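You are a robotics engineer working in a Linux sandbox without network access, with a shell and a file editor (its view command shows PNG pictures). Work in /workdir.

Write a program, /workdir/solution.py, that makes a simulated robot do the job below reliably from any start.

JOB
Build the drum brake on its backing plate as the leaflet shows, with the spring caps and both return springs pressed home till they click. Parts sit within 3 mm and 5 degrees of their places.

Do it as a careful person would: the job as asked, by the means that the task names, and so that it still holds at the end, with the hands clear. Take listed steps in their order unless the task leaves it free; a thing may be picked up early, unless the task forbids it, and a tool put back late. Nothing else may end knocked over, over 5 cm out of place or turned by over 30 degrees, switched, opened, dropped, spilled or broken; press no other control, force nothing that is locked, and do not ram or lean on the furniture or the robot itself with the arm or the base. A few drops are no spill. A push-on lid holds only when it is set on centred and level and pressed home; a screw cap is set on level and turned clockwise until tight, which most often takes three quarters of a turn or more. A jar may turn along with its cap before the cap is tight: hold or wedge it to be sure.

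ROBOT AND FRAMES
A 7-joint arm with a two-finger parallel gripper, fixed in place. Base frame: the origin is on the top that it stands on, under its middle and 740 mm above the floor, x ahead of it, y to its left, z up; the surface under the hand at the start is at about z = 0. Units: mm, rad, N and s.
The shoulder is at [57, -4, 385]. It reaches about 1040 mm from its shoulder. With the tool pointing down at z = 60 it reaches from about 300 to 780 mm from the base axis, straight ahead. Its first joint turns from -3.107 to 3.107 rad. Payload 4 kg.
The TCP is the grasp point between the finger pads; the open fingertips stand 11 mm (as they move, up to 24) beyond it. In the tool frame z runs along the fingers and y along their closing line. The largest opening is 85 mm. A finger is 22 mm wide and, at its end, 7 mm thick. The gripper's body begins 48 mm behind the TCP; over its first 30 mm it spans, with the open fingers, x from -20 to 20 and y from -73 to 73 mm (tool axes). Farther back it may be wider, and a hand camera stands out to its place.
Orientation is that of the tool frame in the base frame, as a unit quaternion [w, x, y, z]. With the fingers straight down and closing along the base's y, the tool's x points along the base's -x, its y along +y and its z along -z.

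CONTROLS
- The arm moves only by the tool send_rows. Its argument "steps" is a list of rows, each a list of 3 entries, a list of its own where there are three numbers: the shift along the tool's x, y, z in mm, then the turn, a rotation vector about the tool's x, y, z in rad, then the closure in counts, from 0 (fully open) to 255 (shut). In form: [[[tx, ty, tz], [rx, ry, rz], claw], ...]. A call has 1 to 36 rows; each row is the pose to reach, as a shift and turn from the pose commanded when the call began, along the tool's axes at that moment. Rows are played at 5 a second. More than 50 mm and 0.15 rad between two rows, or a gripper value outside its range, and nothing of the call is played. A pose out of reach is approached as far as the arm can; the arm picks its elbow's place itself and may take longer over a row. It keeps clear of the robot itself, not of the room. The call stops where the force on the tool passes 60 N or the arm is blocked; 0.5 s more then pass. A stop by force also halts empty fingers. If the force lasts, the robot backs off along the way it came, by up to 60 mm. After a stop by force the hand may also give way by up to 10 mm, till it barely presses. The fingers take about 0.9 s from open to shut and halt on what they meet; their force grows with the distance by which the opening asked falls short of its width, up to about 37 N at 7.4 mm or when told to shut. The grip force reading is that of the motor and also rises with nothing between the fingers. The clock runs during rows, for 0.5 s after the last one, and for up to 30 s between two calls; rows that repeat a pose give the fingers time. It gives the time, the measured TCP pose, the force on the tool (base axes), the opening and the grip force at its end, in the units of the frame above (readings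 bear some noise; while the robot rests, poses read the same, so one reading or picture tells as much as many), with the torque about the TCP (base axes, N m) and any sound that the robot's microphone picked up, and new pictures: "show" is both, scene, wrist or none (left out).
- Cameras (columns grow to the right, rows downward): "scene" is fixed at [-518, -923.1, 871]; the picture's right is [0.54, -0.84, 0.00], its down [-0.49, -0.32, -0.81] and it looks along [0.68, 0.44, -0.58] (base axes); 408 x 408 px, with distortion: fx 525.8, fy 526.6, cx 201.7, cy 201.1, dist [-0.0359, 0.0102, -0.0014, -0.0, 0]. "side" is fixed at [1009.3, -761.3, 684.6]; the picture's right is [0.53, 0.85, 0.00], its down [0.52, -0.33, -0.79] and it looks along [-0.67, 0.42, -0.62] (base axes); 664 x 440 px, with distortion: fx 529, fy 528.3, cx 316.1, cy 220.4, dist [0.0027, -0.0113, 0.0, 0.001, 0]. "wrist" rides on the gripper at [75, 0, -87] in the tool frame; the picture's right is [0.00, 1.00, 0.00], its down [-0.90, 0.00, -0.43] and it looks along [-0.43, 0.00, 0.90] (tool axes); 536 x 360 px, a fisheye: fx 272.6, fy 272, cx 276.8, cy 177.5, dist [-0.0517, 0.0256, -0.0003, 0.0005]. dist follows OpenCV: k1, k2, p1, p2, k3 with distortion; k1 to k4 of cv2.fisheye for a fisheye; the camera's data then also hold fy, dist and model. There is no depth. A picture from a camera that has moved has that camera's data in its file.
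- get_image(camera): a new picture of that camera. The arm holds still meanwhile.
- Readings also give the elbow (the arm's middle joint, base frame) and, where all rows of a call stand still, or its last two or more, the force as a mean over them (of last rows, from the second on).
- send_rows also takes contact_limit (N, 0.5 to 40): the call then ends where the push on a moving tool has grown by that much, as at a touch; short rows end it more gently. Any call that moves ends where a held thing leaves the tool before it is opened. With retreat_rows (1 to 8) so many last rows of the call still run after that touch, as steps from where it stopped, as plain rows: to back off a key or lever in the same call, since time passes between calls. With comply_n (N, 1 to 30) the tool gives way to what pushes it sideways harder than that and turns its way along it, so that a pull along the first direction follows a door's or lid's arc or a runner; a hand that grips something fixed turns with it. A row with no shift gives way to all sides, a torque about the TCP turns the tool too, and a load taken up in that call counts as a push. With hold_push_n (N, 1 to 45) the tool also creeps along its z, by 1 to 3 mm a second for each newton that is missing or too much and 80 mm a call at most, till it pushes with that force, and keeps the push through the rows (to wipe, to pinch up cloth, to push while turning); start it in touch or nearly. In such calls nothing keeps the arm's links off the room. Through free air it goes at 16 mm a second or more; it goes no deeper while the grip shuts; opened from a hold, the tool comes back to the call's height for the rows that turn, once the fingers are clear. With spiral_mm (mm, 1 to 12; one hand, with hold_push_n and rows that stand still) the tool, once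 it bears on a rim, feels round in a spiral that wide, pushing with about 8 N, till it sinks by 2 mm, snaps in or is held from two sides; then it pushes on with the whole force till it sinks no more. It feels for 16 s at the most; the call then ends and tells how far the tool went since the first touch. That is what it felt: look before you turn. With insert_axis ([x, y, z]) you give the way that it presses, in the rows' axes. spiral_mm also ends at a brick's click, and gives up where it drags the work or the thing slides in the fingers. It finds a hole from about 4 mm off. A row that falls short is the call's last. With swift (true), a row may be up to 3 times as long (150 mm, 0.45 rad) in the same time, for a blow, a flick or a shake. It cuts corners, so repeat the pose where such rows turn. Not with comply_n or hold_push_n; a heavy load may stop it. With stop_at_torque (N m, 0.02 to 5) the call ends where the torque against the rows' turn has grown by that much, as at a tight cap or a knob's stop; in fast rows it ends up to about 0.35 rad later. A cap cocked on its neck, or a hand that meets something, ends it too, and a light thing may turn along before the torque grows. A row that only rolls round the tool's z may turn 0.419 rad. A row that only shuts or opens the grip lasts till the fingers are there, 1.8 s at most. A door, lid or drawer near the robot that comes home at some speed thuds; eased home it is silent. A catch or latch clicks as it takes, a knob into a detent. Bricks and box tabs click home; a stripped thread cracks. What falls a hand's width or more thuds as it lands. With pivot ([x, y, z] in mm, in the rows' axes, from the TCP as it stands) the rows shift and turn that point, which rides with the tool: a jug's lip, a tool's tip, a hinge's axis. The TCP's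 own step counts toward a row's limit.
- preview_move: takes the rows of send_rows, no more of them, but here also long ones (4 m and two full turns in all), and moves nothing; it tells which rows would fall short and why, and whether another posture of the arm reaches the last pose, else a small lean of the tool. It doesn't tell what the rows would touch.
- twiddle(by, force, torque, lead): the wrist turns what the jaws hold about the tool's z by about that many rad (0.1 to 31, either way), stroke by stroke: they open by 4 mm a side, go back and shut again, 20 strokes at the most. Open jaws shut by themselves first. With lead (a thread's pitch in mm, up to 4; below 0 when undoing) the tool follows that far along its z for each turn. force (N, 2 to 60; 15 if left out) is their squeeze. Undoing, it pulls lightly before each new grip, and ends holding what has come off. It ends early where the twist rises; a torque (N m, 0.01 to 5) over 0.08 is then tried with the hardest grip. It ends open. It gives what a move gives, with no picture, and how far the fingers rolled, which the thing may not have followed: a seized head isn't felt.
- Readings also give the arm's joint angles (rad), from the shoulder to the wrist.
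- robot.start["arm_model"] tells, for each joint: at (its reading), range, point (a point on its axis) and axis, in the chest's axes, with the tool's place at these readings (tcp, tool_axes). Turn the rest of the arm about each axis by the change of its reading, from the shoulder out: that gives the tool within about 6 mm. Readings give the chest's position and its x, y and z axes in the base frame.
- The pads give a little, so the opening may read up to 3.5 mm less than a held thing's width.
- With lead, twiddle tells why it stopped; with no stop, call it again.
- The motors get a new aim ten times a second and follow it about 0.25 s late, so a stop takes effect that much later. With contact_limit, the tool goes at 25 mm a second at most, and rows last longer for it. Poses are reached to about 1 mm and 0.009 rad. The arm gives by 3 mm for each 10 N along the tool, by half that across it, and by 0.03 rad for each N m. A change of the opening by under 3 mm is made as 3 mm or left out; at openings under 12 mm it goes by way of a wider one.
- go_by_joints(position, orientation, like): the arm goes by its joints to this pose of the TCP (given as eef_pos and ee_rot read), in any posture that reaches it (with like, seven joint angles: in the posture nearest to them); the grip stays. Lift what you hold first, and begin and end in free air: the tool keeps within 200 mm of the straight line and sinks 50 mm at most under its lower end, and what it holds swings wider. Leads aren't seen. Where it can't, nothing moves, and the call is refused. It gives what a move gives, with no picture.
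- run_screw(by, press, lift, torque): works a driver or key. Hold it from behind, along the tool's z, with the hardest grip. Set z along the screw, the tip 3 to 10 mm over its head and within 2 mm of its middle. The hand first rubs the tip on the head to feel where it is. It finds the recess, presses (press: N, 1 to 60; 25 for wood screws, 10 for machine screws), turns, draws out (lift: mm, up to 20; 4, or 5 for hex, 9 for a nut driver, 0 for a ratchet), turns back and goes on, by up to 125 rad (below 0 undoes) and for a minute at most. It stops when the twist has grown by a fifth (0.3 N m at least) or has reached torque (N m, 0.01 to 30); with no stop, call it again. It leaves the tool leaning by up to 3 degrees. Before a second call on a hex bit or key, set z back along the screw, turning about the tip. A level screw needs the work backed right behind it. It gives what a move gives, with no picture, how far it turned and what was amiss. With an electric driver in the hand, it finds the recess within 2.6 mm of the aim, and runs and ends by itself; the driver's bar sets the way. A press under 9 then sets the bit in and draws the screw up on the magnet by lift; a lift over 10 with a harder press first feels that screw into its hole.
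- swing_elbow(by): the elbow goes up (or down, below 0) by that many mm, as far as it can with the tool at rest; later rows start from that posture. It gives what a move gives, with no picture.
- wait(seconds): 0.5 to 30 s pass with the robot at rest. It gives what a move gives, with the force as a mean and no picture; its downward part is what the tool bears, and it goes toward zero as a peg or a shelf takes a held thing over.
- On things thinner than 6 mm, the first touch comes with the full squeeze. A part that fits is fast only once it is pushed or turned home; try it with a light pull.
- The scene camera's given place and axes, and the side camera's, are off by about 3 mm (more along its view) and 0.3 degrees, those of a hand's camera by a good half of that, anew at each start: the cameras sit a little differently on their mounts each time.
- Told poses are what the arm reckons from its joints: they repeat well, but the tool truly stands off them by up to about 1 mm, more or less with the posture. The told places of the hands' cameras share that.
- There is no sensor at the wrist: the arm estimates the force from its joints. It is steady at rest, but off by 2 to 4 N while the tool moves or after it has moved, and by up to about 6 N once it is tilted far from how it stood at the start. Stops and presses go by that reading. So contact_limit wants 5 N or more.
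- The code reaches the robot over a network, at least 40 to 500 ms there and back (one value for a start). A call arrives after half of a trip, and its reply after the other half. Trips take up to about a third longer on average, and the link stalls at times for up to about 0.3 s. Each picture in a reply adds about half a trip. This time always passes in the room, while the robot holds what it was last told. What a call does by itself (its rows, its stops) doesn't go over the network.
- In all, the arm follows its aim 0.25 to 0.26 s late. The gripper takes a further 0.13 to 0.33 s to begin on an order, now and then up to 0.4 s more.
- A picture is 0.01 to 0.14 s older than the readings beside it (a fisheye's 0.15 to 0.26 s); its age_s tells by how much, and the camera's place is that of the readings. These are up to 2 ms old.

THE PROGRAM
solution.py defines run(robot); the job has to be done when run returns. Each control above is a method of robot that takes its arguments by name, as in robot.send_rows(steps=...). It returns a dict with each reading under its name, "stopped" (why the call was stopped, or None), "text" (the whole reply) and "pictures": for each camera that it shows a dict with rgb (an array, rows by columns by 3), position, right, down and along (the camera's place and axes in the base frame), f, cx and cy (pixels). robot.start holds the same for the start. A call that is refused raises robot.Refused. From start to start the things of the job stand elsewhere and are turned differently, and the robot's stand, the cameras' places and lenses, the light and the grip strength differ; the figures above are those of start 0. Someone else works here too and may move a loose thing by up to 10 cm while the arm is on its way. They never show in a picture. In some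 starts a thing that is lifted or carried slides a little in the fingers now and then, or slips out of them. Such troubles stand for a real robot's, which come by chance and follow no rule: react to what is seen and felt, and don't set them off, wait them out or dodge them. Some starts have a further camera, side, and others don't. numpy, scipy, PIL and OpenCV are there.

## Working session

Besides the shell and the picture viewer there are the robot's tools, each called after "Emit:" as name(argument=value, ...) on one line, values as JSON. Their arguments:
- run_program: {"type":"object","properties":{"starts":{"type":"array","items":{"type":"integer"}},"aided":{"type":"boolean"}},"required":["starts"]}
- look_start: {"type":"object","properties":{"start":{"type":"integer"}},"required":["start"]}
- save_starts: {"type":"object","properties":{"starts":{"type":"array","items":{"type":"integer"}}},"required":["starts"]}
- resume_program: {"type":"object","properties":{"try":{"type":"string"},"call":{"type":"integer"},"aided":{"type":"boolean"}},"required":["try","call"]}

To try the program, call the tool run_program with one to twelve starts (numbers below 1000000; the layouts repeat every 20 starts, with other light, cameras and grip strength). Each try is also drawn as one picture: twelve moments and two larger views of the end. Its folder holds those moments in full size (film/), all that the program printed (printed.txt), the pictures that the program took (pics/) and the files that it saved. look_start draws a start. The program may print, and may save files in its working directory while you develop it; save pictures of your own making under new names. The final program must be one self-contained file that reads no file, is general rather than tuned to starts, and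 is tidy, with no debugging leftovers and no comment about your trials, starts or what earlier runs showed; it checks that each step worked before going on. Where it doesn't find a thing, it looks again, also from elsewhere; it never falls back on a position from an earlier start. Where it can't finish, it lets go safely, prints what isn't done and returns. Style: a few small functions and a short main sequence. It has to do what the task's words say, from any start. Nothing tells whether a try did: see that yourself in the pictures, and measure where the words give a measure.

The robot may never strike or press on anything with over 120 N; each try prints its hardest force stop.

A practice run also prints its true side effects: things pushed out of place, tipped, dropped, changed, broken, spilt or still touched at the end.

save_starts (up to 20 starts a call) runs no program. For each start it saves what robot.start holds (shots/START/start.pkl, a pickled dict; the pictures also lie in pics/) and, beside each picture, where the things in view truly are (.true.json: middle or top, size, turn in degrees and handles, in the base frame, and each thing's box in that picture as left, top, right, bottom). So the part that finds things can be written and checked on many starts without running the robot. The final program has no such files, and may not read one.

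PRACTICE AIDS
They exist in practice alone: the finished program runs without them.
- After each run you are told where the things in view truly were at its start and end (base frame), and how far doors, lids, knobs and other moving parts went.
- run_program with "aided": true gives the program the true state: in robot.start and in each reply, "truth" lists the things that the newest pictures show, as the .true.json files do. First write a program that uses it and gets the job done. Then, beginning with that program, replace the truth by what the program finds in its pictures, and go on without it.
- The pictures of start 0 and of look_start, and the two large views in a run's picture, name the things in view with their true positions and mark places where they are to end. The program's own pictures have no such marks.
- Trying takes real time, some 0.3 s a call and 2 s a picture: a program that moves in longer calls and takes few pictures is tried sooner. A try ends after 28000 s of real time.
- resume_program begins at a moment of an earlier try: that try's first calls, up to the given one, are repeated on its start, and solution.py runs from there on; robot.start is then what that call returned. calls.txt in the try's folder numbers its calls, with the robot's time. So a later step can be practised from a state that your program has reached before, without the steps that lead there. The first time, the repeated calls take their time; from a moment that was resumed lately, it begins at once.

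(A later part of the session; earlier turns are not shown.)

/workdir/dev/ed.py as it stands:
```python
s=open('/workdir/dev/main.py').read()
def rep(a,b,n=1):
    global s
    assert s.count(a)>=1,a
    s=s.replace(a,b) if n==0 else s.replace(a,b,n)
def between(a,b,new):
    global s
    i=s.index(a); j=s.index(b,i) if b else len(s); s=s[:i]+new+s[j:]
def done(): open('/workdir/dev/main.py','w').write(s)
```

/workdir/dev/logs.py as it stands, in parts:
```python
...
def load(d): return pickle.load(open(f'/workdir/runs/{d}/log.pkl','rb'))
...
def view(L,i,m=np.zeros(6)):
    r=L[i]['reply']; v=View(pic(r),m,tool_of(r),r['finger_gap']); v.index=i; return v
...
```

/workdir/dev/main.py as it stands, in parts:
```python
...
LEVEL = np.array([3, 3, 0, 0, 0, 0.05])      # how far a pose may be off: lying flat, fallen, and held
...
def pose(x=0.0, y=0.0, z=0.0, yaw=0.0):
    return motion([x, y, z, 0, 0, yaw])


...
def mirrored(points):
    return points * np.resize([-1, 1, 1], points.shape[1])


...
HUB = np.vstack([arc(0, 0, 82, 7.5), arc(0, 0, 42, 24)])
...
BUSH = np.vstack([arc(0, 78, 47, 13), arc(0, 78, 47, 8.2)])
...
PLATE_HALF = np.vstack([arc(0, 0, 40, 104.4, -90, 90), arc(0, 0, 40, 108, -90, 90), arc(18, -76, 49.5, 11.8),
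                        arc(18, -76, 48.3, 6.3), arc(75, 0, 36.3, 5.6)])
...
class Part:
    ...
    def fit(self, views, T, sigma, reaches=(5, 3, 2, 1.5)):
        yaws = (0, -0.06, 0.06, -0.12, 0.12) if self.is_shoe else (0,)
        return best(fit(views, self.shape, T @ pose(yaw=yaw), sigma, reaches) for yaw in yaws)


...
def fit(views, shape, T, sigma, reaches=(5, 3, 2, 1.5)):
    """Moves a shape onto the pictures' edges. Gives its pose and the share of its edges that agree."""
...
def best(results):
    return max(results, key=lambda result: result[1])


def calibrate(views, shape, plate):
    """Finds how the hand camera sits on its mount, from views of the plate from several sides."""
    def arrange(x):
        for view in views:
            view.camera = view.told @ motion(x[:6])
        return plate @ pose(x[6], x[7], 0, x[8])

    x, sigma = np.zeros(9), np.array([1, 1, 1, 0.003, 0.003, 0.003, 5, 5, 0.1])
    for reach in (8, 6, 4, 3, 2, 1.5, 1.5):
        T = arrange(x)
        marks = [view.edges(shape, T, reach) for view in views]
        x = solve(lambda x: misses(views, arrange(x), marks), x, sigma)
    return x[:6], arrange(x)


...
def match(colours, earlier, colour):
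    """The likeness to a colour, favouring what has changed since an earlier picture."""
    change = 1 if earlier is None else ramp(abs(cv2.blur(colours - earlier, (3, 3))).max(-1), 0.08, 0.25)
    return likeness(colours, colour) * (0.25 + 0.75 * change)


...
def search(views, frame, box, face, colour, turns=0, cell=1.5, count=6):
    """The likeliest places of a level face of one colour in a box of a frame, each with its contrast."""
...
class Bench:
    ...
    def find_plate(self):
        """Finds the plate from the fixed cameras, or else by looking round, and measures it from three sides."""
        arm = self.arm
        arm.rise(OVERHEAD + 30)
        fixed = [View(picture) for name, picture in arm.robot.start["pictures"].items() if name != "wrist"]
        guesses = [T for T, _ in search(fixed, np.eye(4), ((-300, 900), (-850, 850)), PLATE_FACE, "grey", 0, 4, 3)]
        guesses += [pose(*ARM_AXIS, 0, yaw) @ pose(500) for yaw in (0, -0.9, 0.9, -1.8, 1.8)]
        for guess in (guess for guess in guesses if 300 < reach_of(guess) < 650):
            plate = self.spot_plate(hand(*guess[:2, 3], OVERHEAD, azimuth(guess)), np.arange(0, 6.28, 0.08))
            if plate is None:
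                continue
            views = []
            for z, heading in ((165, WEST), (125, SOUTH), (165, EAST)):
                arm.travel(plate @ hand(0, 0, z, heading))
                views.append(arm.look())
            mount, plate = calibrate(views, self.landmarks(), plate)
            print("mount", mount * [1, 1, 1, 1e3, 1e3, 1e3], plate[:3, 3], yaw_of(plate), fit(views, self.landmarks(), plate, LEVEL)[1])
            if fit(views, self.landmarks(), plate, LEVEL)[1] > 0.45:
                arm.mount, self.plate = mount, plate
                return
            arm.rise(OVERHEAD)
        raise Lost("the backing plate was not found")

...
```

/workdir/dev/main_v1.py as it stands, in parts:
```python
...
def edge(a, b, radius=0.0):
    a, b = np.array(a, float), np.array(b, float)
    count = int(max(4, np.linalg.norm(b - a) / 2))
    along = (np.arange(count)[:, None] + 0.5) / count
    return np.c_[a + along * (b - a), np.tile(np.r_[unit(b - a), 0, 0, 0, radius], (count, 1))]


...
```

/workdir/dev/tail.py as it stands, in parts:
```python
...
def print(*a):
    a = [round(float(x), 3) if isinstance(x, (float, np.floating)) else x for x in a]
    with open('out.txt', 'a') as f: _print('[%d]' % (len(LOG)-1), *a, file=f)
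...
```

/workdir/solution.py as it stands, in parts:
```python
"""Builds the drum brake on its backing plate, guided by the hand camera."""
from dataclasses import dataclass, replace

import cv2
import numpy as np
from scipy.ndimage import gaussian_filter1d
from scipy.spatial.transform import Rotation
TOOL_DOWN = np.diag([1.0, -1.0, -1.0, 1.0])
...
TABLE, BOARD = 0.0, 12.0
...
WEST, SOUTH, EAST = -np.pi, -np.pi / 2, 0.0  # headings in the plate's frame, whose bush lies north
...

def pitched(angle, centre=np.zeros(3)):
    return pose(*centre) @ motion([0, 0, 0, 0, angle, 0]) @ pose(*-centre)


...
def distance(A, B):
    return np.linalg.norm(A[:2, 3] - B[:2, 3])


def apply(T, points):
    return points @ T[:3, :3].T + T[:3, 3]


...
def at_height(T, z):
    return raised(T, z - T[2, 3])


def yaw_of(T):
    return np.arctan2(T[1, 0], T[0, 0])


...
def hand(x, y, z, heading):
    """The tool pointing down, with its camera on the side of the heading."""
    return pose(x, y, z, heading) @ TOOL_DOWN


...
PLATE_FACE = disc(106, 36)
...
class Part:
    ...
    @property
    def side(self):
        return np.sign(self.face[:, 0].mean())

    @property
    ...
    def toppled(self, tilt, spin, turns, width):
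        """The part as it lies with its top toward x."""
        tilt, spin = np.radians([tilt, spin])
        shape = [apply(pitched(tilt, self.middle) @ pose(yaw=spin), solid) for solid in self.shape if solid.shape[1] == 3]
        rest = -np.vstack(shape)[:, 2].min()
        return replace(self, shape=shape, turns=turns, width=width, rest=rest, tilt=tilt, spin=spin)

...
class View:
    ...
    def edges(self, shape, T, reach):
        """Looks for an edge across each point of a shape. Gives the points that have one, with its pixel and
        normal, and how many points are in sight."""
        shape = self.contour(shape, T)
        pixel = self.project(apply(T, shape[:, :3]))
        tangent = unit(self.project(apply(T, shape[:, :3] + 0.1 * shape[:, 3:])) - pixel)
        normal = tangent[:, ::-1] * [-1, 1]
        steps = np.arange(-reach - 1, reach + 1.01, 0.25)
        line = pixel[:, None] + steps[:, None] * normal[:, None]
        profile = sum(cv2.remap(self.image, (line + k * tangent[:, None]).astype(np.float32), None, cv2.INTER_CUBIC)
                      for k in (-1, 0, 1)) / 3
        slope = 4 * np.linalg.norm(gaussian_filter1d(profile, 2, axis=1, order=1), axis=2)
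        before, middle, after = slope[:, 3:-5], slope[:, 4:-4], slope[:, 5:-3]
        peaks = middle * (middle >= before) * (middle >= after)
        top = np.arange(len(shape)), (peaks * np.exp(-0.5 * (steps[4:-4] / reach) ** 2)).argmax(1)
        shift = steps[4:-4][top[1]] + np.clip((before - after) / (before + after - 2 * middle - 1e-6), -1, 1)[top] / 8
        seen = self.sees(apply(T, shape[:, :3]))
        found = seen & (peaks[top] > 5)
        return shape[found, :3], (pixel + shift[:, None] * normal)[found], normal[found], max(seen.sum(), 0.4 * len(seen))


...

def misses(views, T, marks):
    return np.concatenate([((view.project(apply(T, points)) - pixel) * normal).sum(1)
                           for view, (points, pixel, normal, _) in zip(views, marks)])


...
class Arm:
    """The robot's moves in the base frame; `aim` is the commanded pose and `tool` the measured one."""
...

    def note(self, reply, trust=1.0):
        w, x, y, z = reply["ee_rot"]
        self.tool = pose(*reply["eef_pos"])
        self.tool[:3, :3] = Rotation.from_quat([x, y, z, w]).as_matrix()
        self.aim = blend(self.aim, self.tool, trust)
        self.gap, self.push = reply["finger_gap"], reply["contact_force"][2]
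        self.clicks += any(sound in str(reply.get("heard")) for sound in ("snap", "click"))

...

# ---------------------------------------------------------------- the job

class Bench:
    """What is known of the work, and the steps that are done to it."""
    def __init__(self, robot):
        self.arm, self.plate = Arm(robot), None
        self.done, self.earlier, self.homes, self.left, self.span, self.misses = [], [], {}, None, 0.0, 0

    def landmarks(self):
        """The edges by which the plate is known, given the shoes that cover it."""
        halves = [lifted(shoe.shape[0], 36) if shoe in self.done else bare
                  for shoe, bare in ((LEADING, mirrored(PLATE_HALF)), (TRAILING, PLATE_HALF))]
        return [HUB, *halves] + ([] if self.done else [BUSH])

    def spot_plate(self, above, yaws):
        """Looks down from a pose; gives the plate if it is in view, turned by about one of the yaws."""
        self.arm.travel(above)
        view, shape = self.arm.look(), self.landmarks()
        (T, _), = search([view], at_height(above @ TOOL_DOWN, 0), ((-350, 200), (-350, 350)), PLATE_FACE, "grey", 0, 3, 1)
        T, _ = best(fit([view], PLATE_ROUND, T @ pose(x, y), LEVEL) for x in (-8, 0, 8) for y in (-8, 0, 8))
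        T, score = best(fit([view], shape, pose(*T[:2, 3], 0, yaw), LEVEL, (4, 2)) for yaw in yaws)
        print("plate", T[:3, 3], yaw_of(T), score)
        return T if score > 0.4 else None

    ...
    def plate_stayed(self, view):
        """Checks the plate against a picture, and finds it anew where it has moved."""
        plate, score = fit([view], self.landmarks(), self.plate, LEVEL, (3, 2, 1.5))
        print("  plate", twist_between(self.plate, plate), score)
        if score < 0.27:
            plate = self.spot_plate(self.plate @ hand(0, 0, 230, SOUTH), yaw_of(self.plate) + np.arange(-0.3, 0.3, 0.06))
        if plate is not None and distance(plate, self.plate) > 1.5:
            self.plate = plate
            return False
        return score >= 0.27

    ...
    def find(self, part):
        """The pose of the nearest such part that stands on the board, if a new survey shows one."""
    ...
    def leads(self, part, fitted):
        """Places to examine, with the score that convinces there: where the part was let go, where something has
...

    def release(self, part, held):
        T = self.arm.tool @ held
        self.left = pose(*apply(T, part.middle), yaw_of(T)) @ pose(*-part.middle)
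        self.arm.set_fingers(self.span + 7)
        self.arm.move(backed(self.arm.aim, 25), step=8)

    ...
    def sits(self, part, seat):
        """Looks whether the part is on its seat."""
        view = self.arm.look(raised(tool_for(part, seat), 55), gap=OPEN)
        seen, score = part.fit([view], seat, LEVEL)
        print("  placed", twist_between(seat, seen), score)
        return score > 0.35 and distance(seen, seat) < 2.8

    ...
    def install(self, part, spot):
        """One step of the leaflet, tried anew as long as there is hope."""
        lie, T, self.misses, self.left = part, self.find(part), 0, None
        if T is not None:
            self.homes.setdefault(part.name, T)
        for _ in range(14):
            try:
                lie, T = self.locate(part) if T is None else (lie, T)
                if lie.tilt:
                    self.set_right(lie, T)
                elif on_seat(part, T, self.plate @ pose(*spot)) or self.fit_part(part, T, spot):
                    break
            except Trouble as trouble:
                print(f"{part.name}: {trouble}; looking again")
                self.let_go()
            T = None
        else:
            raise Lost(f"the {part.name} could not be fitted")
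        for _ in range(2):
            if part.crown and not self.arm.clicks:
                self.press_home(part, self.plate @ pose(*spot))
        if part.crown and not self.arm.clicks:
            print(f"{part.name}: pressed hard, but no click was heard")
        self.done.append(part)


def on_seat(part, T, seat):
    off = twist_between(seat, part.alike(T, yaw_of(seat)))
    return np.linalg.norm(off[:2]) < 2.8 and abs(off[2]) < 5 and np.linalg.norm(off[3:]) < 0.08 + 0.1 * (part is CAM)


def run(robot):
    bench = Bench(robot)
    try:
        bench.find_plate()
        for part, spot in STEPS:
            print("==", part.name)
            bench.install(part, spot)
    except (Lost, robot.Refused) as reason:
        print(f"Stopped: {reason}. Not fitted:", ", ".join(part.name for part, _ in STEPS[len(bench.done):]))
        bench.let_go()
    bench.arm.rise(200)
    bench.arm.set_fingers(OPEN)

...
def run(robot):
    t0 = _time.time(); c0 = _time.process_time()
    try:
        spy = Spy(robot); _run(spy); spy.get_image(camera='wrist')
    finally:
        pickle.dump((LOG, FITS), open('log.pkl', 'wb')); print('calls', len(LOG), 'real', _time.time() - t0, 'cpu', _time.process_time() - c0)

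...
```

```bash
cd /workdir/dev; export OMP_NUM_THREADS=1 OPENBLAS_NUM_THREADS=1; cat > t20.py <<'EOF'
from logs import *
import time
shape=[HUB, mirrored(PLATE_HALF), PLATE_HALF, BUSH]
def cal(vs,P):
    m,T=calibrate(vs,shape,P); return m,T,fit(vs,shape,T,LEVEL)[1]
for d in ['020_start71','020_start72','020_start73','019_start70','017_start63']:
    L,F=load(d); ii=[i for i,e in enumerate(L) if e['reply'].get('pictures') and any('find_plate' in w for w in e['where'])][-3:]
    vs=[view(L,i) for i in ii]
    P=pose(370,-345,0,0) if L[ii[0]]['reply']['eef_pos'][1]<0 else pose(395,320,0,np.pi/2)
    t=time.time(); m,T,s=cal(vs,P); print(d,m*[1,1,1,1e3,1e3,1e3],T[:3,3],round(s,2),time.time()-t)
    rng=np.random.default_rng(0); A=[];B=[]
    for k in range(10):
        Q=P@pose(*rng.normal(0,4,2),0,rng.normal(0,.015))
        for v in vs: v.camera=v.told
        A.append(cal(vs,Q)[2])
        for v in vs: v.camera=v.told
        Q2=best(fit(vs,shape,Q@pose(x,y),LEVEL,(8,5,3)) for x in (-4,0,4) for y in (-4,0,4))[0]
        B.append(cal(vs,Q2)[2])
    print('  ',np.array(A),'\n  ',np.array(B))
EOF
python t20.py
```

```text
020_start71 [ 1.85  3.17  1.15  0.7   1.02 -0.5 ] [ 370.03 -345.18    0.  ] 0.87 0.4415895938873291
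   [0.87 0.87 0.49 0.87 0.48 0.87 0.5  0.87 0.87 0.87] 
   [0.87 0.87 0.87 0.87 0.87 0.87 0.87 0.87 0.87 0.87]
020_start72 [-1.77  2.2   4.16 -1.61 -0.84  0.96] [ 370.26 -345.3     0.  ] 0.89 0.38878297805786133
   [0.89 0.89 0.89 0.89 0.51 0.89 0.89 0.89 0.89 0.89] 
   [0.89 0.89 0.89 0.89 0.89 0.89 0.89 0.89 0.89 0.89]
020_start73 [ 0.4   0.24 -5.52 -0.85  4.46  1.64] [395.27 320.36   0.  ] 0.84 0.38396382331848145
   [0.84 0.84 0.84 0.84 0.47 0.84 0.84 0.84 0.84 0.84] 
   [0.84 0.84 0.84 0.84 0.84 0.84 0.84 0.84 0.84 0.84]
019_start70 [-0.01  1.2  -4.96 -3.62  2.44  1.13] [ 369.93 -346.3     0.  ] 0.86 0.40717649459838867
   [0.86 0.86 0.86 0.86 0.49 0.86 0.86 0.86 0.86 0.86] 
   [0.86 0.86 0.86 0.86 0.86 0.86 0.86 0.86 0.86 0.86]
017_start63 [ 1.04  0.67  0.64 -4.07  0.56 -0.21] [395.39 319.64   0.  ] 0.88 0.6118597984313965
   [0.88 0.88 0.88 0.88 0.5  0.88 0.88 0.88 0.88 0.88] 
   [0.88 0.88 0.88 0.88 0.88 0.88 0.88 0.88 0.88 0.88]
```

```bash
cd /workdir/dev; cat > /tmp/e.py <<'EOF'
import sys; sys.path.insert(0,'/workdir/dev')
from ed import *
rep('''    x, sigma = np.zeros(9), np.array''','''    plate, _ = best(fit(views, shape, plate @ pose(x, y), LEVEL, (8, 5, 3)) for x in (-4, 0, 4) for y in (-4, 0, 4))
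    x, sigma = np.zeros(9), np.array''')
rep("plate, LEVEL)[1] > 0.45","plate, LEVEL)[1] > 0.6")
done()
EOF
python /tmp/e.py; cat > strip.py <<'EOF'
import re
keep=('looking again','no click','Stopped')
out=[l for l in open('/workdir/dev/main.py') if not (re.match(r'\s*print\(',l) and not any(k in l for k in keep))]
open('/workdir/solution.py','w').write(''.join(out))
EOF
python strip.py; cd ..; awk 'length>120{print FILENAME": "FNR": "length}' solution.py; python -m pyflakes solution.py 2>&1 | head; python - <<'EOF'
import ast,re,collections
src=open('/workdir/solution.py').read(); t=ast.parse(src)
names=[n.name for n in ast.walk(t) if isinstance(n,(ast.FunctionDef,ast.ClassDef))]+[x.id for n in t.body if isinstance(n,ast.Assign) for tt in n.targets for x in ast.walk(tt) if isinstance(x,ast.Name)]
print([n for n in names if len(re.findall(r'\b'+n+r'\b',src))<2])
print(len(src.splitlines()))
EOF
grep -n 'print' solution.py; sed -n '/^def match/,/^class Arm/p' solution.py
```

```text
solution.py: 226: 122
solution.py: 348: 122
solution.py: 430: 121
solution.py: 634: 122
solution.py: 665: 121
python3.13: No module named pyflakes
[]
972
944:                print(f"{part.name}: {trouble}; looking again")
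953:            print(f"{part.name}: pressed hard, but no click was heard")
969:        print(f"Stopped: {reason}. Not fitted:", ", ".join(part.name for part, _ in STEPS[len(bench.done):]))
def match(colours, earlier, colour):
    """The likeness to a colour, favouring what has changed since an earlier picture."""
    change = 1 if earlier is None else ramp(abs(cv2.blur(colours - earlier, (3, 3))).max(-1), 0.08, 0.25)
    return likeness(colours, colour) * (0.25 + 0.75 * change)


def evidence(views, grid, colour):
    """How much each point of a grid looks of a colour, over all views."""
    total, weights = 0, 1e-20
    for view in views:
        colours, weight = view.colours(grid)
        total += weight * match(colours, view.earlier and view.earlier.colours(grid)[0], colour)
        weights += weight
    return (total / weights).astype(np.float32)


def stencil(face, yaw, cell):
    """A kernel that takes the mean inside a polygon less the mean around it."""
    half = int(np.linalg.norm(face[:, :2], axis=1).max() / cell) + 8
    inside = np.zeros((2 * half + 1,) * 2, np.float32)
    cv2.fillPoly(inside, [np.round(16 * (apply(pose(yaw=yaw), face)[:, :2] / cell + half)).astype(np.int32)], 1, shift=4)
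    around = cv2.dilate(inside, np.ones((3, 3)), iterations=5) - cv2.dilate(inside, np.ones((3, 3)))
    return inside / inside.sum() - around / around.sum()


def search(views, frame, box, face, colour, turns=0, cell=1.5, count=6):
    """The likeliest places of a level face of one colour in a box of a frame, each with its contrast."""
    yaws = np.arange(0, 2 * np.pi / turns, min(0.2, 4 * cell / abs(face[:, :2]).max())) if turns else [0.0]
    kernels = [stencil(face, yaw, cell) for yaw in yaws]
    margin = len(kernels[0]) // 2
    xs, ys = (np.arange(low - margin * cell, high + margin * cell, cell) for low, high in box)
    grid = apply(frame, np.stack(np.broadcast_arrays(xs, ys[:, None], face[0, 2]), -1))
    picture = evidence(views, grid, colour)
    scores = np.stack([cv2.filter2D(picture, -1, kernel) for kernel in kernels])
    top, places = scores.max(0)[margin:-margin, margin:-margin].copy(), []
    for _ in range(count):
        row, column = np.unravel_index(top.argmax(), top.shape)
        yaw = yaws[scores[:, row + margin, column + margin].argmax()]
        places.append((frame @ pose(xs[column + margin], ys[row + margin], 0, yaw), top[row, column]))
        cv2.circle(top, (int(column), int(row)), 8 + margin // 2, -1, -1)
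    return places


def sightings(views, frame, box, part, heights, count=1):
    """The likeliest places of a part whose middle is at one of some heights, the best first."""
    face = lifted(part.face, part.middle[2] - part.face[0, 2])
    places = [place for z in heights for place in
              search(views, at_height(frame, z - part.middle[2]), box, face, part.colour, part.turns, 1.5, count)]
    distinct = []
    for T, contrast in sorted(places, key=lambda place: -place[1]):
        if all(distance(T, other) > 22 for other, _ in distinct):
            distinct.append((T, contrast))
    return distinct[:count]


def overlay(views, colour, T):
    """The pose near T that lays the most of a shoe, standing on its lining, onto pixels of its colour."""
    matches = [np.float32(match(view.light, view.earlier and view.earlier.light, colour)) for view in views]
    cloud, random = CRADLE[::5, :3] * [0.75, 1, 0.92], np.random.default_rng(0)
    mean, spread = np.zeros(6), np.diag([30, 30, 2, 0.1, 0.2, 0.3]) ** 2
    for _ in range(12):
        x = random.multivariate_normal(mean, spread, 600)
        points = apply(T, cloud @ Rotation.from_rotvec(-x[:, 3:]).as_matrix() + x[:, None, :3])
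        seen = np.array([view.sees(points) for view in views])
        covered = [cv2.remap(layer, np.float32(view.project(points)), None, cv2.INTER_LINEAR)
                   for view, layer in zip(views, matches)]
        share = ((seen * covered).sum(0) / np.maximum(seen.sum(0), len(views) - 1)).mean(1)
        elite = x[np.argsort((x[:, 2] / 20) ** 2 - share)[:40]]
        mean, spread = elite.mean(0), 1.5 * np.cov(elite.T)
    return T @ motion(mean)


def shoe_starts(surveyed, shoe, guesses, yaw):
    """Poses from which to fit a shoe that lies flat, leans on the work or stands on its lining."""
    starts = [(shoe, T @ pitched(angle, shoe.middle)) for T in guesses for angle in (-0.24, -0.12, 0, 0.12, 0.24)]
    cradle = replace(shoe, shape=[CRADLE], width=3, play=20, tilt=np.pi / 2)
    return starts + [(cradle, overlay(surveyed, shoe.colour, pose(*apply(guesses[0], shoe.middle)[:2], z, yaw)))
                     for z in (10, 39) if surveyed]


def small_starts(part, guesses):
    """Poses from which to fit a small part that stands or lies in any of its ways, also on the floor under a guess."""
    turns = [pose(yaw=yaw) @ pose(x) for yaw in np.arange(0, 6.28, 0.39) for x in (0, 6)]
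    starts = []
    for lie in [part] + [part.toppled(*way) for way in part.lies]:
        for T in guesses:
            floor = max(floor for floor in FLOORS if floor < max(apply(T, part.middle)[2] - 4, 1))
            heights = {T[2, 3], floor + lie.rest if abs(floor + lie.rest - T[2, 3]) > 4 else T[2, 3]}
            starts += [(lie, at_height(T, z) @ turn) for z in heights for turn in turns[:None if lie.tilt else 1]]
    return starts


def recognise(views, surveyed, part, guess, yaw):
    """How a part lies near a guess. Gives the part as it lies, its pose and the score."""
    guesses = [guess, sightings(views + surveyed, guess, ((-40, 40),) * 2, part, range(8, 72, 4))[0][0]]
    starts = shoe_starts(surveyed, part, guesses, yaw) if part.is_shoe else small_starts(part, guesses)
    sigma = TILTED if part.is_shoe else FALLEN
    fits = [(lie, *lie.fit(views, T, sigma, (8, 4))) for lie, T in starts]
    fits = sorted(fits, key=lambda result: (bool(result[0].lies and result[0].tilt), -result[2]))[:12]
    fits = [(lie, *lie.fit(views, T, sigma)) for lie, T, _ in fits]
    lie, T, score = max(fits, key=lambda result: result[2] + 0.05 * min(result[0].bottom(result[1]) - TABLE, 0))
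    if lie is CAP and fit(views, CAP_HOLE, T, FALLEN / 6, (2, 1.5))[1] > 0.6:
        lie = CAP.toppled(180, 0, 0, CAP.width)
    for floor in FLOORS:
        if abs(T[2, 3] - lie.rest - floor) < 3 and T[2, 2] > 0.998:
            T, _ = lie.fit(views, pose(*T[:2, 3], lie.rest + floor, yaw_of(T)), LEVEL)
    return lie, T, score


# ---------------------------------------------------------------- the arm

class Arm:
```

```bash
cd /workdir; python - <<'EOF'
import glob,collections,re
import numpy as np
S=collections.defaultdict(list)
for f in glob.glob('runs/01[3-9]*/out.txt'):
    part=None
    for l in open(f):
        m=re.search(r'== (.*)',l)
        if m: part=m.group(1).strip()
        if 'placed' in l: S[part].append(float(l.split()[-1]))
for p,v in S.items(): print(p,len(v),np.sort(v)[:8])
EOF
```

```text
brake cam 45 [0.52  0.538 0.56  0.577 0.58  0.596 0.6   0.62 ]
leading shoe 40 [0.744 0.807 0.819 0.82  0.824 0.838 0.84  0.841]
trailing shoe 39 [0.454 0.475 0.857 0.866 0.887 0.891 0.903 0.903]
anchor pin 59 [0.459 0.5   0.514 0.526 0.526 0.526 0.538 0.538]
steady spring 57 [0.5   0.59  0.607 0.623 0.623 0.623 0.629 0.633]
spring cap 56 [0.19  0.19  0.525 0.75  0.75  0.78  0.78  0.805]
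return spring 50 [0.72  0.736 0.738 0.77  0.775 0.776 0.778 0.784]
```

```bash
cd /workdir/dev; cat > /tmp/e.py <<'EOF'
import sys; sys.path.insert(0,'/workdir/dev')
from ed import *
rep('"""Builds the drum brake on its backing plate, guided by the hand camera."""','''"""Builds the drum brake on its backing plate, guided by the hand camera.

The plate and the parts are found by colour and measured by fitting their outlines to the pictures. Each part is set in
by touch, pressed where it has to click, and looked at on its seat. One that has been moved or has fallen is sought
again, and stood up if it lies toppled.
"""''')
rep('''        shape = [apply(pitched(tilt, self.middle) @ pose(yaw=spin), solid) for solid in self.shape if solid.shape[1] == 3]
''','''        turn = pitched(tilt, self.middle) @ pose(yaw=spin)
        shape = [apply(turn, solid) for solid in self.shape if solid.shape[1] == 3]
''')
rep('''        return shape[found, :3], (pixel + shift[:, None] * normal)[found], normal[found], max(seen.sum(), 0.4 * len(seen))
''','''        edge = pixel + shift[:, None] * normal
        return shape[found, :3], edge[found], normal[found], max(seen.sum(), 0.4 * len(seen))
''')
rep('''    cv2.fillPoly(inside, [np.round(16 * (apply(pose(yaw=yaw), face)[:, :2] / cell + half)).astype(np.int32)], 1, shift=4)
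''','''    corners = apply(pose(yaw=yaw), face)[:, :2] / cell + half
    cv2.fillPoly(inside, [np.round(16 * corners).astype(np.int32)], 1, shift=4)
''')
rep('''        (T, _), = search([view], at_height(above @ TOOL_DOWN, 0), ((-350, 200), (-350, 350)), PLATE_FACE, "grey", 0, 3, 1)
''','''        below = at_height(above @ TOOL_DOWN, TABLE)
        (T, _), = search([view], below, ((-350, 200), (-350, 350)), PLATE_FACE, "grey", 0, 3, 1)
''')
rep('''            plate = self.spot_plate(self.plate @ hand(0, 0, 230, SOUTH), yaw_of(self.plate) + np.arange(-0.3, 0.3, 0.06))
''','''            yaws = yaw_of(self.plate) + np.arange(-0.3, 0.3, 0.06)
            plate = self.spot_plate(self.plate @ hand(0, 0, 230, SOUTH), yaws)
''')
rep("return score > 0.35 and distance(seen, seat) < 2.8","return score > (0.6 if part.is_shoe else 0.35) and distance(seen, seat) < 2.8")
rep('''        lie, T, self.misses, self.left = part, self.find(part), 0, None
''','''        self.misses, self.left, self.arm.clicks = 0, None, 0
        lie, T = part, self.find(part)
''')
rep('''    def side(self):
''','''    def side(self):
        """Of a shoe: 1 if it is the right-hand one, else -1."""
''')
rep('''def pitched(angle, centre=np.zeros(3)):
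''','''def pitched(angle, centre=np.zeros(3)):
    """A turn about y through a point."""
''')
rep('''def misses(views, T, marks):
''','''def offsets(views, T, marks):
    """How many pixels each marked point of a shape at T lies from its edge."""
''')
rep("misses(views, ","offsets(views, ",0)
rep('''    def release(self, part, held):
''','''    def release(self, part, held):
        """Opens the fingers and draws back, noting where the part was left."""
''')
rep('''    def note(self, reply, trust=1.0):
''','''    def note(self, reply, trust=1.0):
        """Takes over a reply's readings, and draws the aim toward the measured pose."""
''')
rep('''        self.arm, self.plate = Arm(robot), None
        self.done, self.earlier, self.homes, self.left, self.span, self.misses = [], [], {}, None, 0.0, 0
''','''        self.arm, self.plate = Arm(robot), None
        self.done = []       # the parts that are fitted
        self.earlier = []    # the survey that began this step
        self.homes = {}      # where each kind of part stood on the board
        self.left = None     # where the part was last let go
        self.span = 0.0      # the opening at the last grip
        self.misses = 0      # grips that have failed in a row
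''')
# move on_seat before the job
i=s_=None
import ed
t=ed.s; a=t.index('def on_seat('); b=t.index('def run(robot)')
f=t[a:b]; t=t[:a]+t[b:]
k=t.index('# ---------------------------------------------------------------- the job\n')
ed.s=t[:k]+'# ---------------------------------------------------------------- the job\n\n'+f+t[k+len('# ---------------------------------------------------------------- the job\n\n'):]
done()
EOF
python /tmp/e.py; python strip.py; cd ..; awk 'length>120{print FILENAME": "FNR": "length}' solution.py; python -c "import solution"; sed -n '/- the job$/,$p' solution.py
```

```text
# ---------------------------------------------------------------- the job

def on_seat(part, T, seat):
    off = twist_between(seat, part.alike(T, yaw_of(seat)))
    return np.linalg.norm(off[:2]) < 2.8 and abs(off[2]) < 5 and np.linalg.norm(off[3:]) < 0.08 + 0.1 * (part is CAM)


class Bench:
    """What is known of the work, and the steps that are done to it."""

    def __init__(self, robot):
        self.arm, self.plate = Arm(robot), None
        self.done = []       # the parts that are fitted
        self.earlier = []    # the survey that began this step
        self.homes = {}      # where each kind of part stood on the board
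        self.left = None     # where the part was last let go
        self.span = 0.0      # the opening at the last grip
        self.misses = 0      # grips that have failed in a row

    def landmarks(self):
        """The edges by which the plate is known, given the shoes that cover it."""
        halves = [lifted(shoe.shape[0], 36) if shoe in self.done else bare
                  for shoe, bare in ((LEADING, mirrored(PLATE_HALF)), (TRAILING, PLATE_HALF))]
        return [HUB, *halves] + ([] if self.done else [BUSH])

    def spot_plate(self, above, yaws):
        """Looks down from a pose; gives the plate if it is in view, turned by about one of the yaws."""
        self.arm.travel(above)
        view, shape = self.arm.look(), self.landmarks()
        below = at_height(above @ TOOL_DOWN, TABLE)
        (T, _), = search([view], below, ((-350, 200), (-350, 350)), PLATE_FACE, "grey", 0, 3, 1)
        T, _ = best(fit([view], PLATE_ROUND, T @ pose(x, y), LEVEL) for x in (-8, 0, 8) for y in (-8, 0, 8))
        T, score = best(fit([view], shape, pose(*T[:2, 3], 0, yaw), LEVEL, (4, 2)) for yaw in yaws)
        return T if score > 0.4 else None

    def find_plate(self):
        """Finds the plate from the fixed cameras, or else by looking round, and measures it from three sides."""
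        arm = self.arm
        arm.rise(OVERHEAD + 30)
        fixed = [View(picture) for name, picture in arm.robot.start["pictures"].items() if name != "wrist"]
        guesses = [T for T, _ in search(fixed, np.eye(4), ((-300, 900), (-850, 850)), PLATE_FACE, "grey", 0, 4, 3)]
        guesses += [pose(*ARM_AXIS, 0, yaw) @ pose(500) for yaw in (0, -0.9, 0.9, -1.8, 1.8)]
        for guess in (guess for guess in guesses if 300 < reach_of(guess) < 650):
            plate = self.spot_plate(hand(*guess[:2, 3], OVERHEAD, azimuth(guess)), np.arange(0, 6.28, 0.08))
            if plate is None:
                continue
            views = []
            for z, heading in ((165, WEST), (125, SOUTH), (165, EAST)):
                arm.travel(plate @ hand(0, 0, z, heading))
                views.append(arm.look())
            mount, plate = calibrate(views, self.landmarks(), plate)
            if fit(views, self.landmarks(), plate, LEVEL)[1] > 0.6:
                arm.mount, self.plate = mount, plate
                return
            arm.rise(OVERHEAD)
        raise Lost("the backing plate was not found")

    def plate_stayed(self, view):
        """Checks the plate against a picture, and finds it anew where it has moved."""
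        plate, score = fit([view], self.landmarks(), self.plate, LEVEL, (3, 2, 1.5))
        if score < 0.27:
            yaws = yaw_of(self.plate) + np.arange(-0.3, 0.3, 0.06)
            plate = self.spot_plate(self.plate @ hand(0, 0, 230, SOUTH), yaws)
        if plate is not None and distance(plate, self.plate) > 1.5:
            self.plate = plate
            return False
        return score >= 0.27

    def survey(self, offset=0):
        """Takes pictures along the board."""
        self.arm.rise(190)
        views = []
        for x in (-320, -20, 250):
            self.arm.travel(self.plate @ hand(x, offset - 10, 235, SOUTH))
            views.append(self.arm.look(gap=OPEN))
        return views

    def find(self, part):
        """The pose of the nearest such part that stands on the board, if a new survey shows one."""
        self.earlier = self.survey()
        places = search(self.earlier, raised(self.plate, BOARD + part.rest), NEAR, part.face, part.colour, part.turns)
        fits = [(*part.fit(self.earlier, T, LEVEL), contrast) for T, contrast in places
                if contrast > 0.25 and distance(T @ part.grip, self.plate) > 112]
        least = max([0.2] + [0.62 * score * contrast for _, score, contrast in fits])
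        return min((T for T, score, contrast in fits if score * contrast > least), key=reach_of, default=None)

    def examine(self, part, guess, surveyed, turn):
        """Looks at a place from two sides; gives the part as it lies there, its pose and the score."""
        arm, views = self.arm, []
        middle = guess @ pose(*part.middle)
        for side in (-1.1, 0.5):
            above = hand(*middle[:2, 3], 175 if part.is_shoe else 160, azimuth(middle) + side + turn)
            above = above @ pose(min(0, 700 - reach_of(middle)))
            arm.travel(above)
            views.append(arm.look(above if part.is_shoe else at_height(above, 105), step=15, contact_limit=10))
        lie, T, score = recognise(views, surveyed, part, guess, yaw_of(self.plate))
        return lie, T, score

    def leads(self, part, fitted):
        """Places to examine, with the score that convinces there: where the part was let go, where something has
        changed, and what shows from elsewhere."""
        left, self.left = self.left, None
        if left is not None:
            yield left, [], 0, 0.5
        for offset, turn in ((0, 0), (0, -0.5), (-60, 0.4)):
            views = self.survey(offset)
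            for view, earlier in zip(views, self.earlier):
                view.earlier = None if offset else earlier
            places = [(T, contrast) for T, contrast in sightings(views, self.plate, FAR, part, range(8, 72, 12), 5)
                      if all(distance(T, seat) > 15 for seat in fitted)]
            for T, contrast in places[:3]:
                if contrast > max(0.1, 0.5 * places[0][1]):
                    yield T, views, turn, 0.45 if contrast > 0.3 and not offset else 0.58

    def locate(self, part):
        """Seeks a part that may lie anywhere and anyhow; gives it as it lies, and its pose."""
        fitted = [self.plate @ pose(*spot) for other, spot in STEPS[:len(self.done)] if other is part]
        for guess, surveyed, turn, least in self.leads(part, fitted):
            lie, T, score = self.examine(part, guess, surveyed, turn)
            if score > least and all(distance(T, seat) > 10 for seat in fitted):
                return lie, T
        raise Lost(f"the {part.name} was not found")

    def choose_grip(self, lie, T):
        """The part with the grip that keeps clearest of the work, or with the next best after a miss."""
        fitted = [part.points + spot for part, spot in STEPS[:len(self.done)]]
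        fixed = np.vstack([HUB, BUSH, STEADY_POSTS, PLATE_HALF, mirrored(PLATE_HALF)])[:, :3]
        obstacles = apply(self.plate, np.vstack([fixed, *fitted]))
        ways = sorted(grips(lie), key=lambda way: intrusion(obstacles, way, T))
        way = ways[self.misses % len(ways)]
        toward_leaflet = wrap(yaw_of(T @ way.grip) - yaw_of(self.plate) - 0.4) > 0 and not lie.is_shoe
        return replace(way, grip=way.grip @ pose(yaw=np.pi * toward_leaflet))

    def approach(self, part, T):
        """Brings the open fingers round the part, as long as the pictures show it lying still; gives its pose."""
        arm = self.arm
        above = backed(tool_for(part, T), 45)
        arm.travel(at_height(above, max(TRAVEL, above[2, 3] + 35)))
        for _ in range(5):
            view = arm.look(backed(tool_for(part, T), 45), gap=part.width + part.play)
            seen, score = part.fit([view], T, LEVEL)
            shift, T = distance(seen, T), seen
            if score < 0.4:
                raise Trouble("it is no longer where it lay")
            if shift < 1.2:
                break
        goal = tool_for(part, T)
        seen, score = part.fit([arm.look(goal, step=4, contact_limit=10)], T, LEVEL)
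        if score < 0.3 or distance(seen, T) > 2 or arm.tool[2, 3] > goal[2, 3] + 2.5:
            self.left, self.misses = seen if score > 0.3 else None, self.misses + 1
            raise Trouble("the fingers did not get round it")
        return blend(T, seen, 0.5)

    def pick(self, part, T):
        """Lifts the part; gives its pose in the tool's frame."""
        arm = self.arm
        T = self.approach(part, T)
        arm.set_fingers(0)
        self.span = arm.gap
        if abs(arm.gap - part.width) > 2.5 and not (part.tilt and arm.gap > 8):
            arm.set_fingers(max(arm.gap, part.width) + part.play)
            self.misses += 1
            raise Trouble("the grip is not right")
        if not part.tilt and distance(T, self.homes.get(part.name, T)) < 5:
            self.homes[part.name] = T
        self.misses = 0
        held = np.linalg.inv(arm.tool) @ T
        held[1, 3] -= (held @ part.grip)[1, 3]
        arm.move(raised(arm.aim, 20), step=5)
        arm.rise()
        self.check_hold()
        return held

    def check_hold(self):
        if self.arm.gap < max(self.span - 4, self.span / 2):
            raise Trouble("it slipped out of the fingers")

    def carry(self, goal):
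        """Takes the held part over a goal, by the joints where the short way round would overturn the wrist."""
        above = at_height(goal, TRAVEL)
        if abs(wrist_angle(above) - wrist_angle(self.arm.aim)) > np.pi:
            self.arm.travel(above)
        self.arm.move(above, step=15)
        self.check_hold()

    def regauge(self, part, view, held):
        """A shoe's pose in the fingers, where it may have slid. Small parts are left to the sense of touch."""
        if not part.is_shoe:
            return held
        T, score = best(part.fit([view], raised(view.tool @ held, -drop), IN_HAND) for drop in (0, 4, 8))
        return np.linalg.inv(view.tool) @ T if score > 0.5 else held

    def touch(self, goal, entry):
        """Lowers the held part till it bears."""
        self.arm.move(raised(goal, entry + 6), step=8)
        self.arm.move(raised(goal, -4), step=1, contact_limit=8)
        self.check_hold()

    def lower(self, part, goal):
        """Sets the held part into its hole, feeling for that where it bears early. Tells whether it is in."""
        arm = self.arm
        arm.clicks = 0
        self.touch(goal, part.entry)
        if arm.tool[2, 3] - goal[2, 3] > (4.5 if part.crown else 2):
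            arm.move(arm.aim, hold=3, hold_push_n=12, spiral_mm=4, insert_axis=(-arm.aim[2, :3]).tolist())
            self.check_hold()
        return arm.clicks or arm.tool[2, 3] - goal[2, 3] < min(0.55 * part.entry, 8.5)

    def press(self, floor):
        """Pushes down step by step till it clicks, gets hard or reaches a height, and eases off."""
        arm = self.arm
        while not arm.clicks and arm.push < 32 and arm.tool[2, 3] > floor and arm.aim[2, 3] > floor - 14:
            arm.move(raised(arm.aim, -2), step=1, hold=1)
        arm.move(raised(arm.aim, 0.3 * max(arm.push, 0)))

    def release(self, part, held):
        """Opens the fingers and draws back, noting where the part was left."""
        T = self.arm.tool @ held
        self.left = pose(*apply(T, part.middle), yaw_of(T)) @ pose(*-part.middle)
        self.arm.set_fingers(self.span + 7)
        self.arm.move(backed(self.arm.aim, 25), step=8)

    def place(self, part, spot, held):
        """Carries the part to its spot on the plate and sets it in; tells whether it went in."""
        arm = self.arm
        for attempt in range(4):
            goal = self.plate @ pose(*spot) @ np.linalg.inv(held)
            self.carry(goal)
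            view = arm.look(raised(goal, part.entry + 10), step=5, contact_limit=10)
            self.check_hold()
            held = self.regauge(part, view, held)
            goal = self.plate @ pose(*spot) @ np.linalg.inv(held)
            if (attempt > 1 or self.plate_stayed(view)) and self.lower(part, goal):
                if part.crown:
                    self.press(goal[2, 3] - 4)
                self.release(part, held)
                return True
            arm.move(raised(arm.aim, 20), step=5)
            arm.rise()
        return False

    def put_back(self, part, held):
        """Returns the held part to where the first of its kind stood."""
        if part.name not in self.homes:
            raise Lost(f"there is nowhere to stand the {part.name}")
        goal = part.alike(self.homes[part.name], yaw_of(self.arm.aim @ held)) @ np.linalg.inv(held)
        self.carry(goal)
        self.lower(part, goal)
        self.release(part, held)

    def set_down(self, lie, held, T):
        """Lays the held part on the table, turned as at T."""
        T = raised(T, TABLE - lie.bottom(T))
        self.carry(T @ np.linalg.inv(held))
        self.touch(T @ np.linalg.inv(held), 4)
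        self.arm.move(raised(self.arm.aim, 0.3 * max(self.arm.push, 0)))
        self.release(lie, held)

    def let_go(self):
        """Sets whatever still hangs in the fingers down in the clearing."""
        arm = self.arm
        arm.rise()
        if arm.claw == 255 and arm.gap > 3:
            above = self.plate @ hand(*CLEARING[:2], TRAVEL, SOUTH)
            arm.travel(above)
            arm.move(at_height(above, fingertip(0)), step=4, contact_limit=8)
            arm.set_fingers(arm.gap + 10)
            arm.rise()

    def fetch(self, lie, T):
        """Lays a toppled part in the clearing with its top to the east; a return spring is rolled toward its side."""
        held = self.pick(self.choose_grip(lie, T), T)
        roll = min(lie.tilt - 1.37, 0.7) * (lie.name == RETURN.name)
        self.carry(self.plate @ hand(*CLEARING[:3], SOUTH))
        self.set_down(lie, held, self.plate @ pose(*CLEARING) @ pitched(-roll, lie.middle))

    def stand_up(self, lie, T):
        """Takes a part that lies in the clearing with a leaning hand and turns it toward upright."""
        held = self.pick(replace(lie, grip=leaning_grip(lie)), T)
        if lie.name == RETURN.name:
            self.put_back(RETURN, held @ pitched(lie.tilt, lie.middle) @ pose(yaw=lie.spin))
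        else:
            self.set_down(lie, held, self.plate @ pose(*CLEARING) @ pitched(-min(lie.tilt, 1.82), lie.middle))

    def lay_flat(self, lie, T):
        """Takes a shoe that stands on its lining by its web, and eases it onto its back in the clearing."""
        held = self.pick(self.choose_grip(lie, T), T)
        self.carry(self.plate @ hand(*CLEARING[:3], SOUTH))
        self.set_down(lie, held, self.plate @ pose(*CLEARING) @ pose(45 * lie.side) @ pitched(-LEAN * lie.side))
        self.arm.move(backed(self.arm.aim, 50), step=8)
        self.left = self.plate @ pose(*CLEARING) @ pose(-45 * lie.side)

    def set_right(self, lie, T):
        """Brings a toppled part one step nearer to standing."""
        clearing = self.plate @ pose(*CLEARING)
        T = lie.alike(T, yaw_of(clearing))
        ready = distance(T, clearing) < 20 and abs(wrap(yaw_of(T) - yaw_of(clearing))) < 0.3
        if lie.is_shoe:
            self.lay_flat(lie, T)
        elif ready and not (lie.name == RETURN.name and lie.tilt > 1.5):
            self.stand_up(lie, T)
        else:
            self.fetch(lie, T)

    def press_home(self, part, seat):
        """Presses a part that has not clicked with the shut fingertips."""
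        top = seat @ hand(0, -2 * part.turns, part.crown + fingertip(0), yaw_of(part.grip))
        self.arm.travel(at_height(top, TRAVEL))
        self.arm.move(raised(top, 25), gap=0, hold=4)
        self.arm.move(raised(top, -2), step=1, contact_limit=8)
        self.press(top[2, 3] - 3)
        self.arm.move(raised(top, 25), step=8)

    def sits(self, part, seat):
        """Looks whether the part is on its seat."""
        view = self.arm.look(raised(tool_for(part, seat), 55), gap=OPEN)
        seen, score = part.fit([view], seat, LEVEL)
        return score > (0.6 if part.is_shoe else 0.35) and distance(seen, seat) < 2.8

    def fit_part(self, part, T, spot):
        """Takes a standing part to its spot; tells whether it sits there."""
        T = part.alike(T, yaw_of(self.plate))
        held, tool = self.pick(self.choose_grip(part, T), T), self.arm.tool
        held = np.linalg.inv(tool) @ part.alike(tool @ held, yaw_of(tool) - yaw_of(part.grip))
        if not self.place(part, spot, held):
            self.put_back(part, held)
            raise Trouble("it did not go in")
        return self.sits(part, self.plate @ pose(*spot))

    def install(self, part, spot):
        """One step of the leaflet, tried anew as long as there is hope."""
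        self.misses, self.left, self.arm.clicks = 0, None, 0
        lie, T = part, self.find(part)
        if T is not None:
            self.homes.setdefault(part.name, T)
        for _ in range(14):
            try:
                lie, T = self.locate(part) if T is None else (lie, T)
                if lie.tilt:
                    self.set_right(lie, T)
                elif on_seat(part, T, self.plate @ pose(*spot)) or self.fit_part(part, T, spot):
                    break
            except Trouble as trouble:
                print(f"{part.name}: {trouble}; looking again")
                self.let_go()
            T = None
        else:
            raise Lost(f"the {part.name} could not be fitted")
        for _ in range(2):
            if part.crown and not self.arm.clicks:
                self.press_home(part, self.plate @ pose(*spot))
        if part.crown and not self.arm.clicks:
            print(f"{part.name}: pressed hard, but no click was heard")
        self.done.append(part)


def run(robot):
    bench = Bench(robot)
    try:
        bench.find_plate()
        for part, spot in STEPS:
            bench.install(part, spot)
    except (Lost, robot.Refused) as reason:
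        print(f"Stopped: {reason}. Not fitted:", ", ".join(part.name for part, _ in STEPS[len(bench.done):]))
        bench.let_go()
    bench.arm.rise(200)
    bench.arm.set_fingers(OPEN)
```

```bash
cd /workdir/dev; cat > /tmp/e.py <<'EOF'
import sys; sys.path.insert(0,'/workdir/dev')
from ed import *
between('        lie, T, score = recognise(views, surveyed','    def leads(','''        return recognise(views, surveyed, part, guess, yaw_of(self.plate))

''')
done()
EOF
python /tmp/e.py; cat >> tail.py <<'EOF'
_recognise = recognise
def recognise(views, surveyed, part, guess, yaw):
    lie, T, score = _recognise(views, surveyed, part, guess, yaw)
    print("  examined", guess[:3, 3], [0], np.degrees(lie.tilt), T[:3, 3], yaw_of(T), score)
    return lie, T, score
EOF
python strip.py; cd ..; python -c "import solution"; cp solution.py dev/final_v1.py; md5sum solution.py
```

```text
5ba1d4430c7b3f2fc41badc5765cc9a6  solution.py
```

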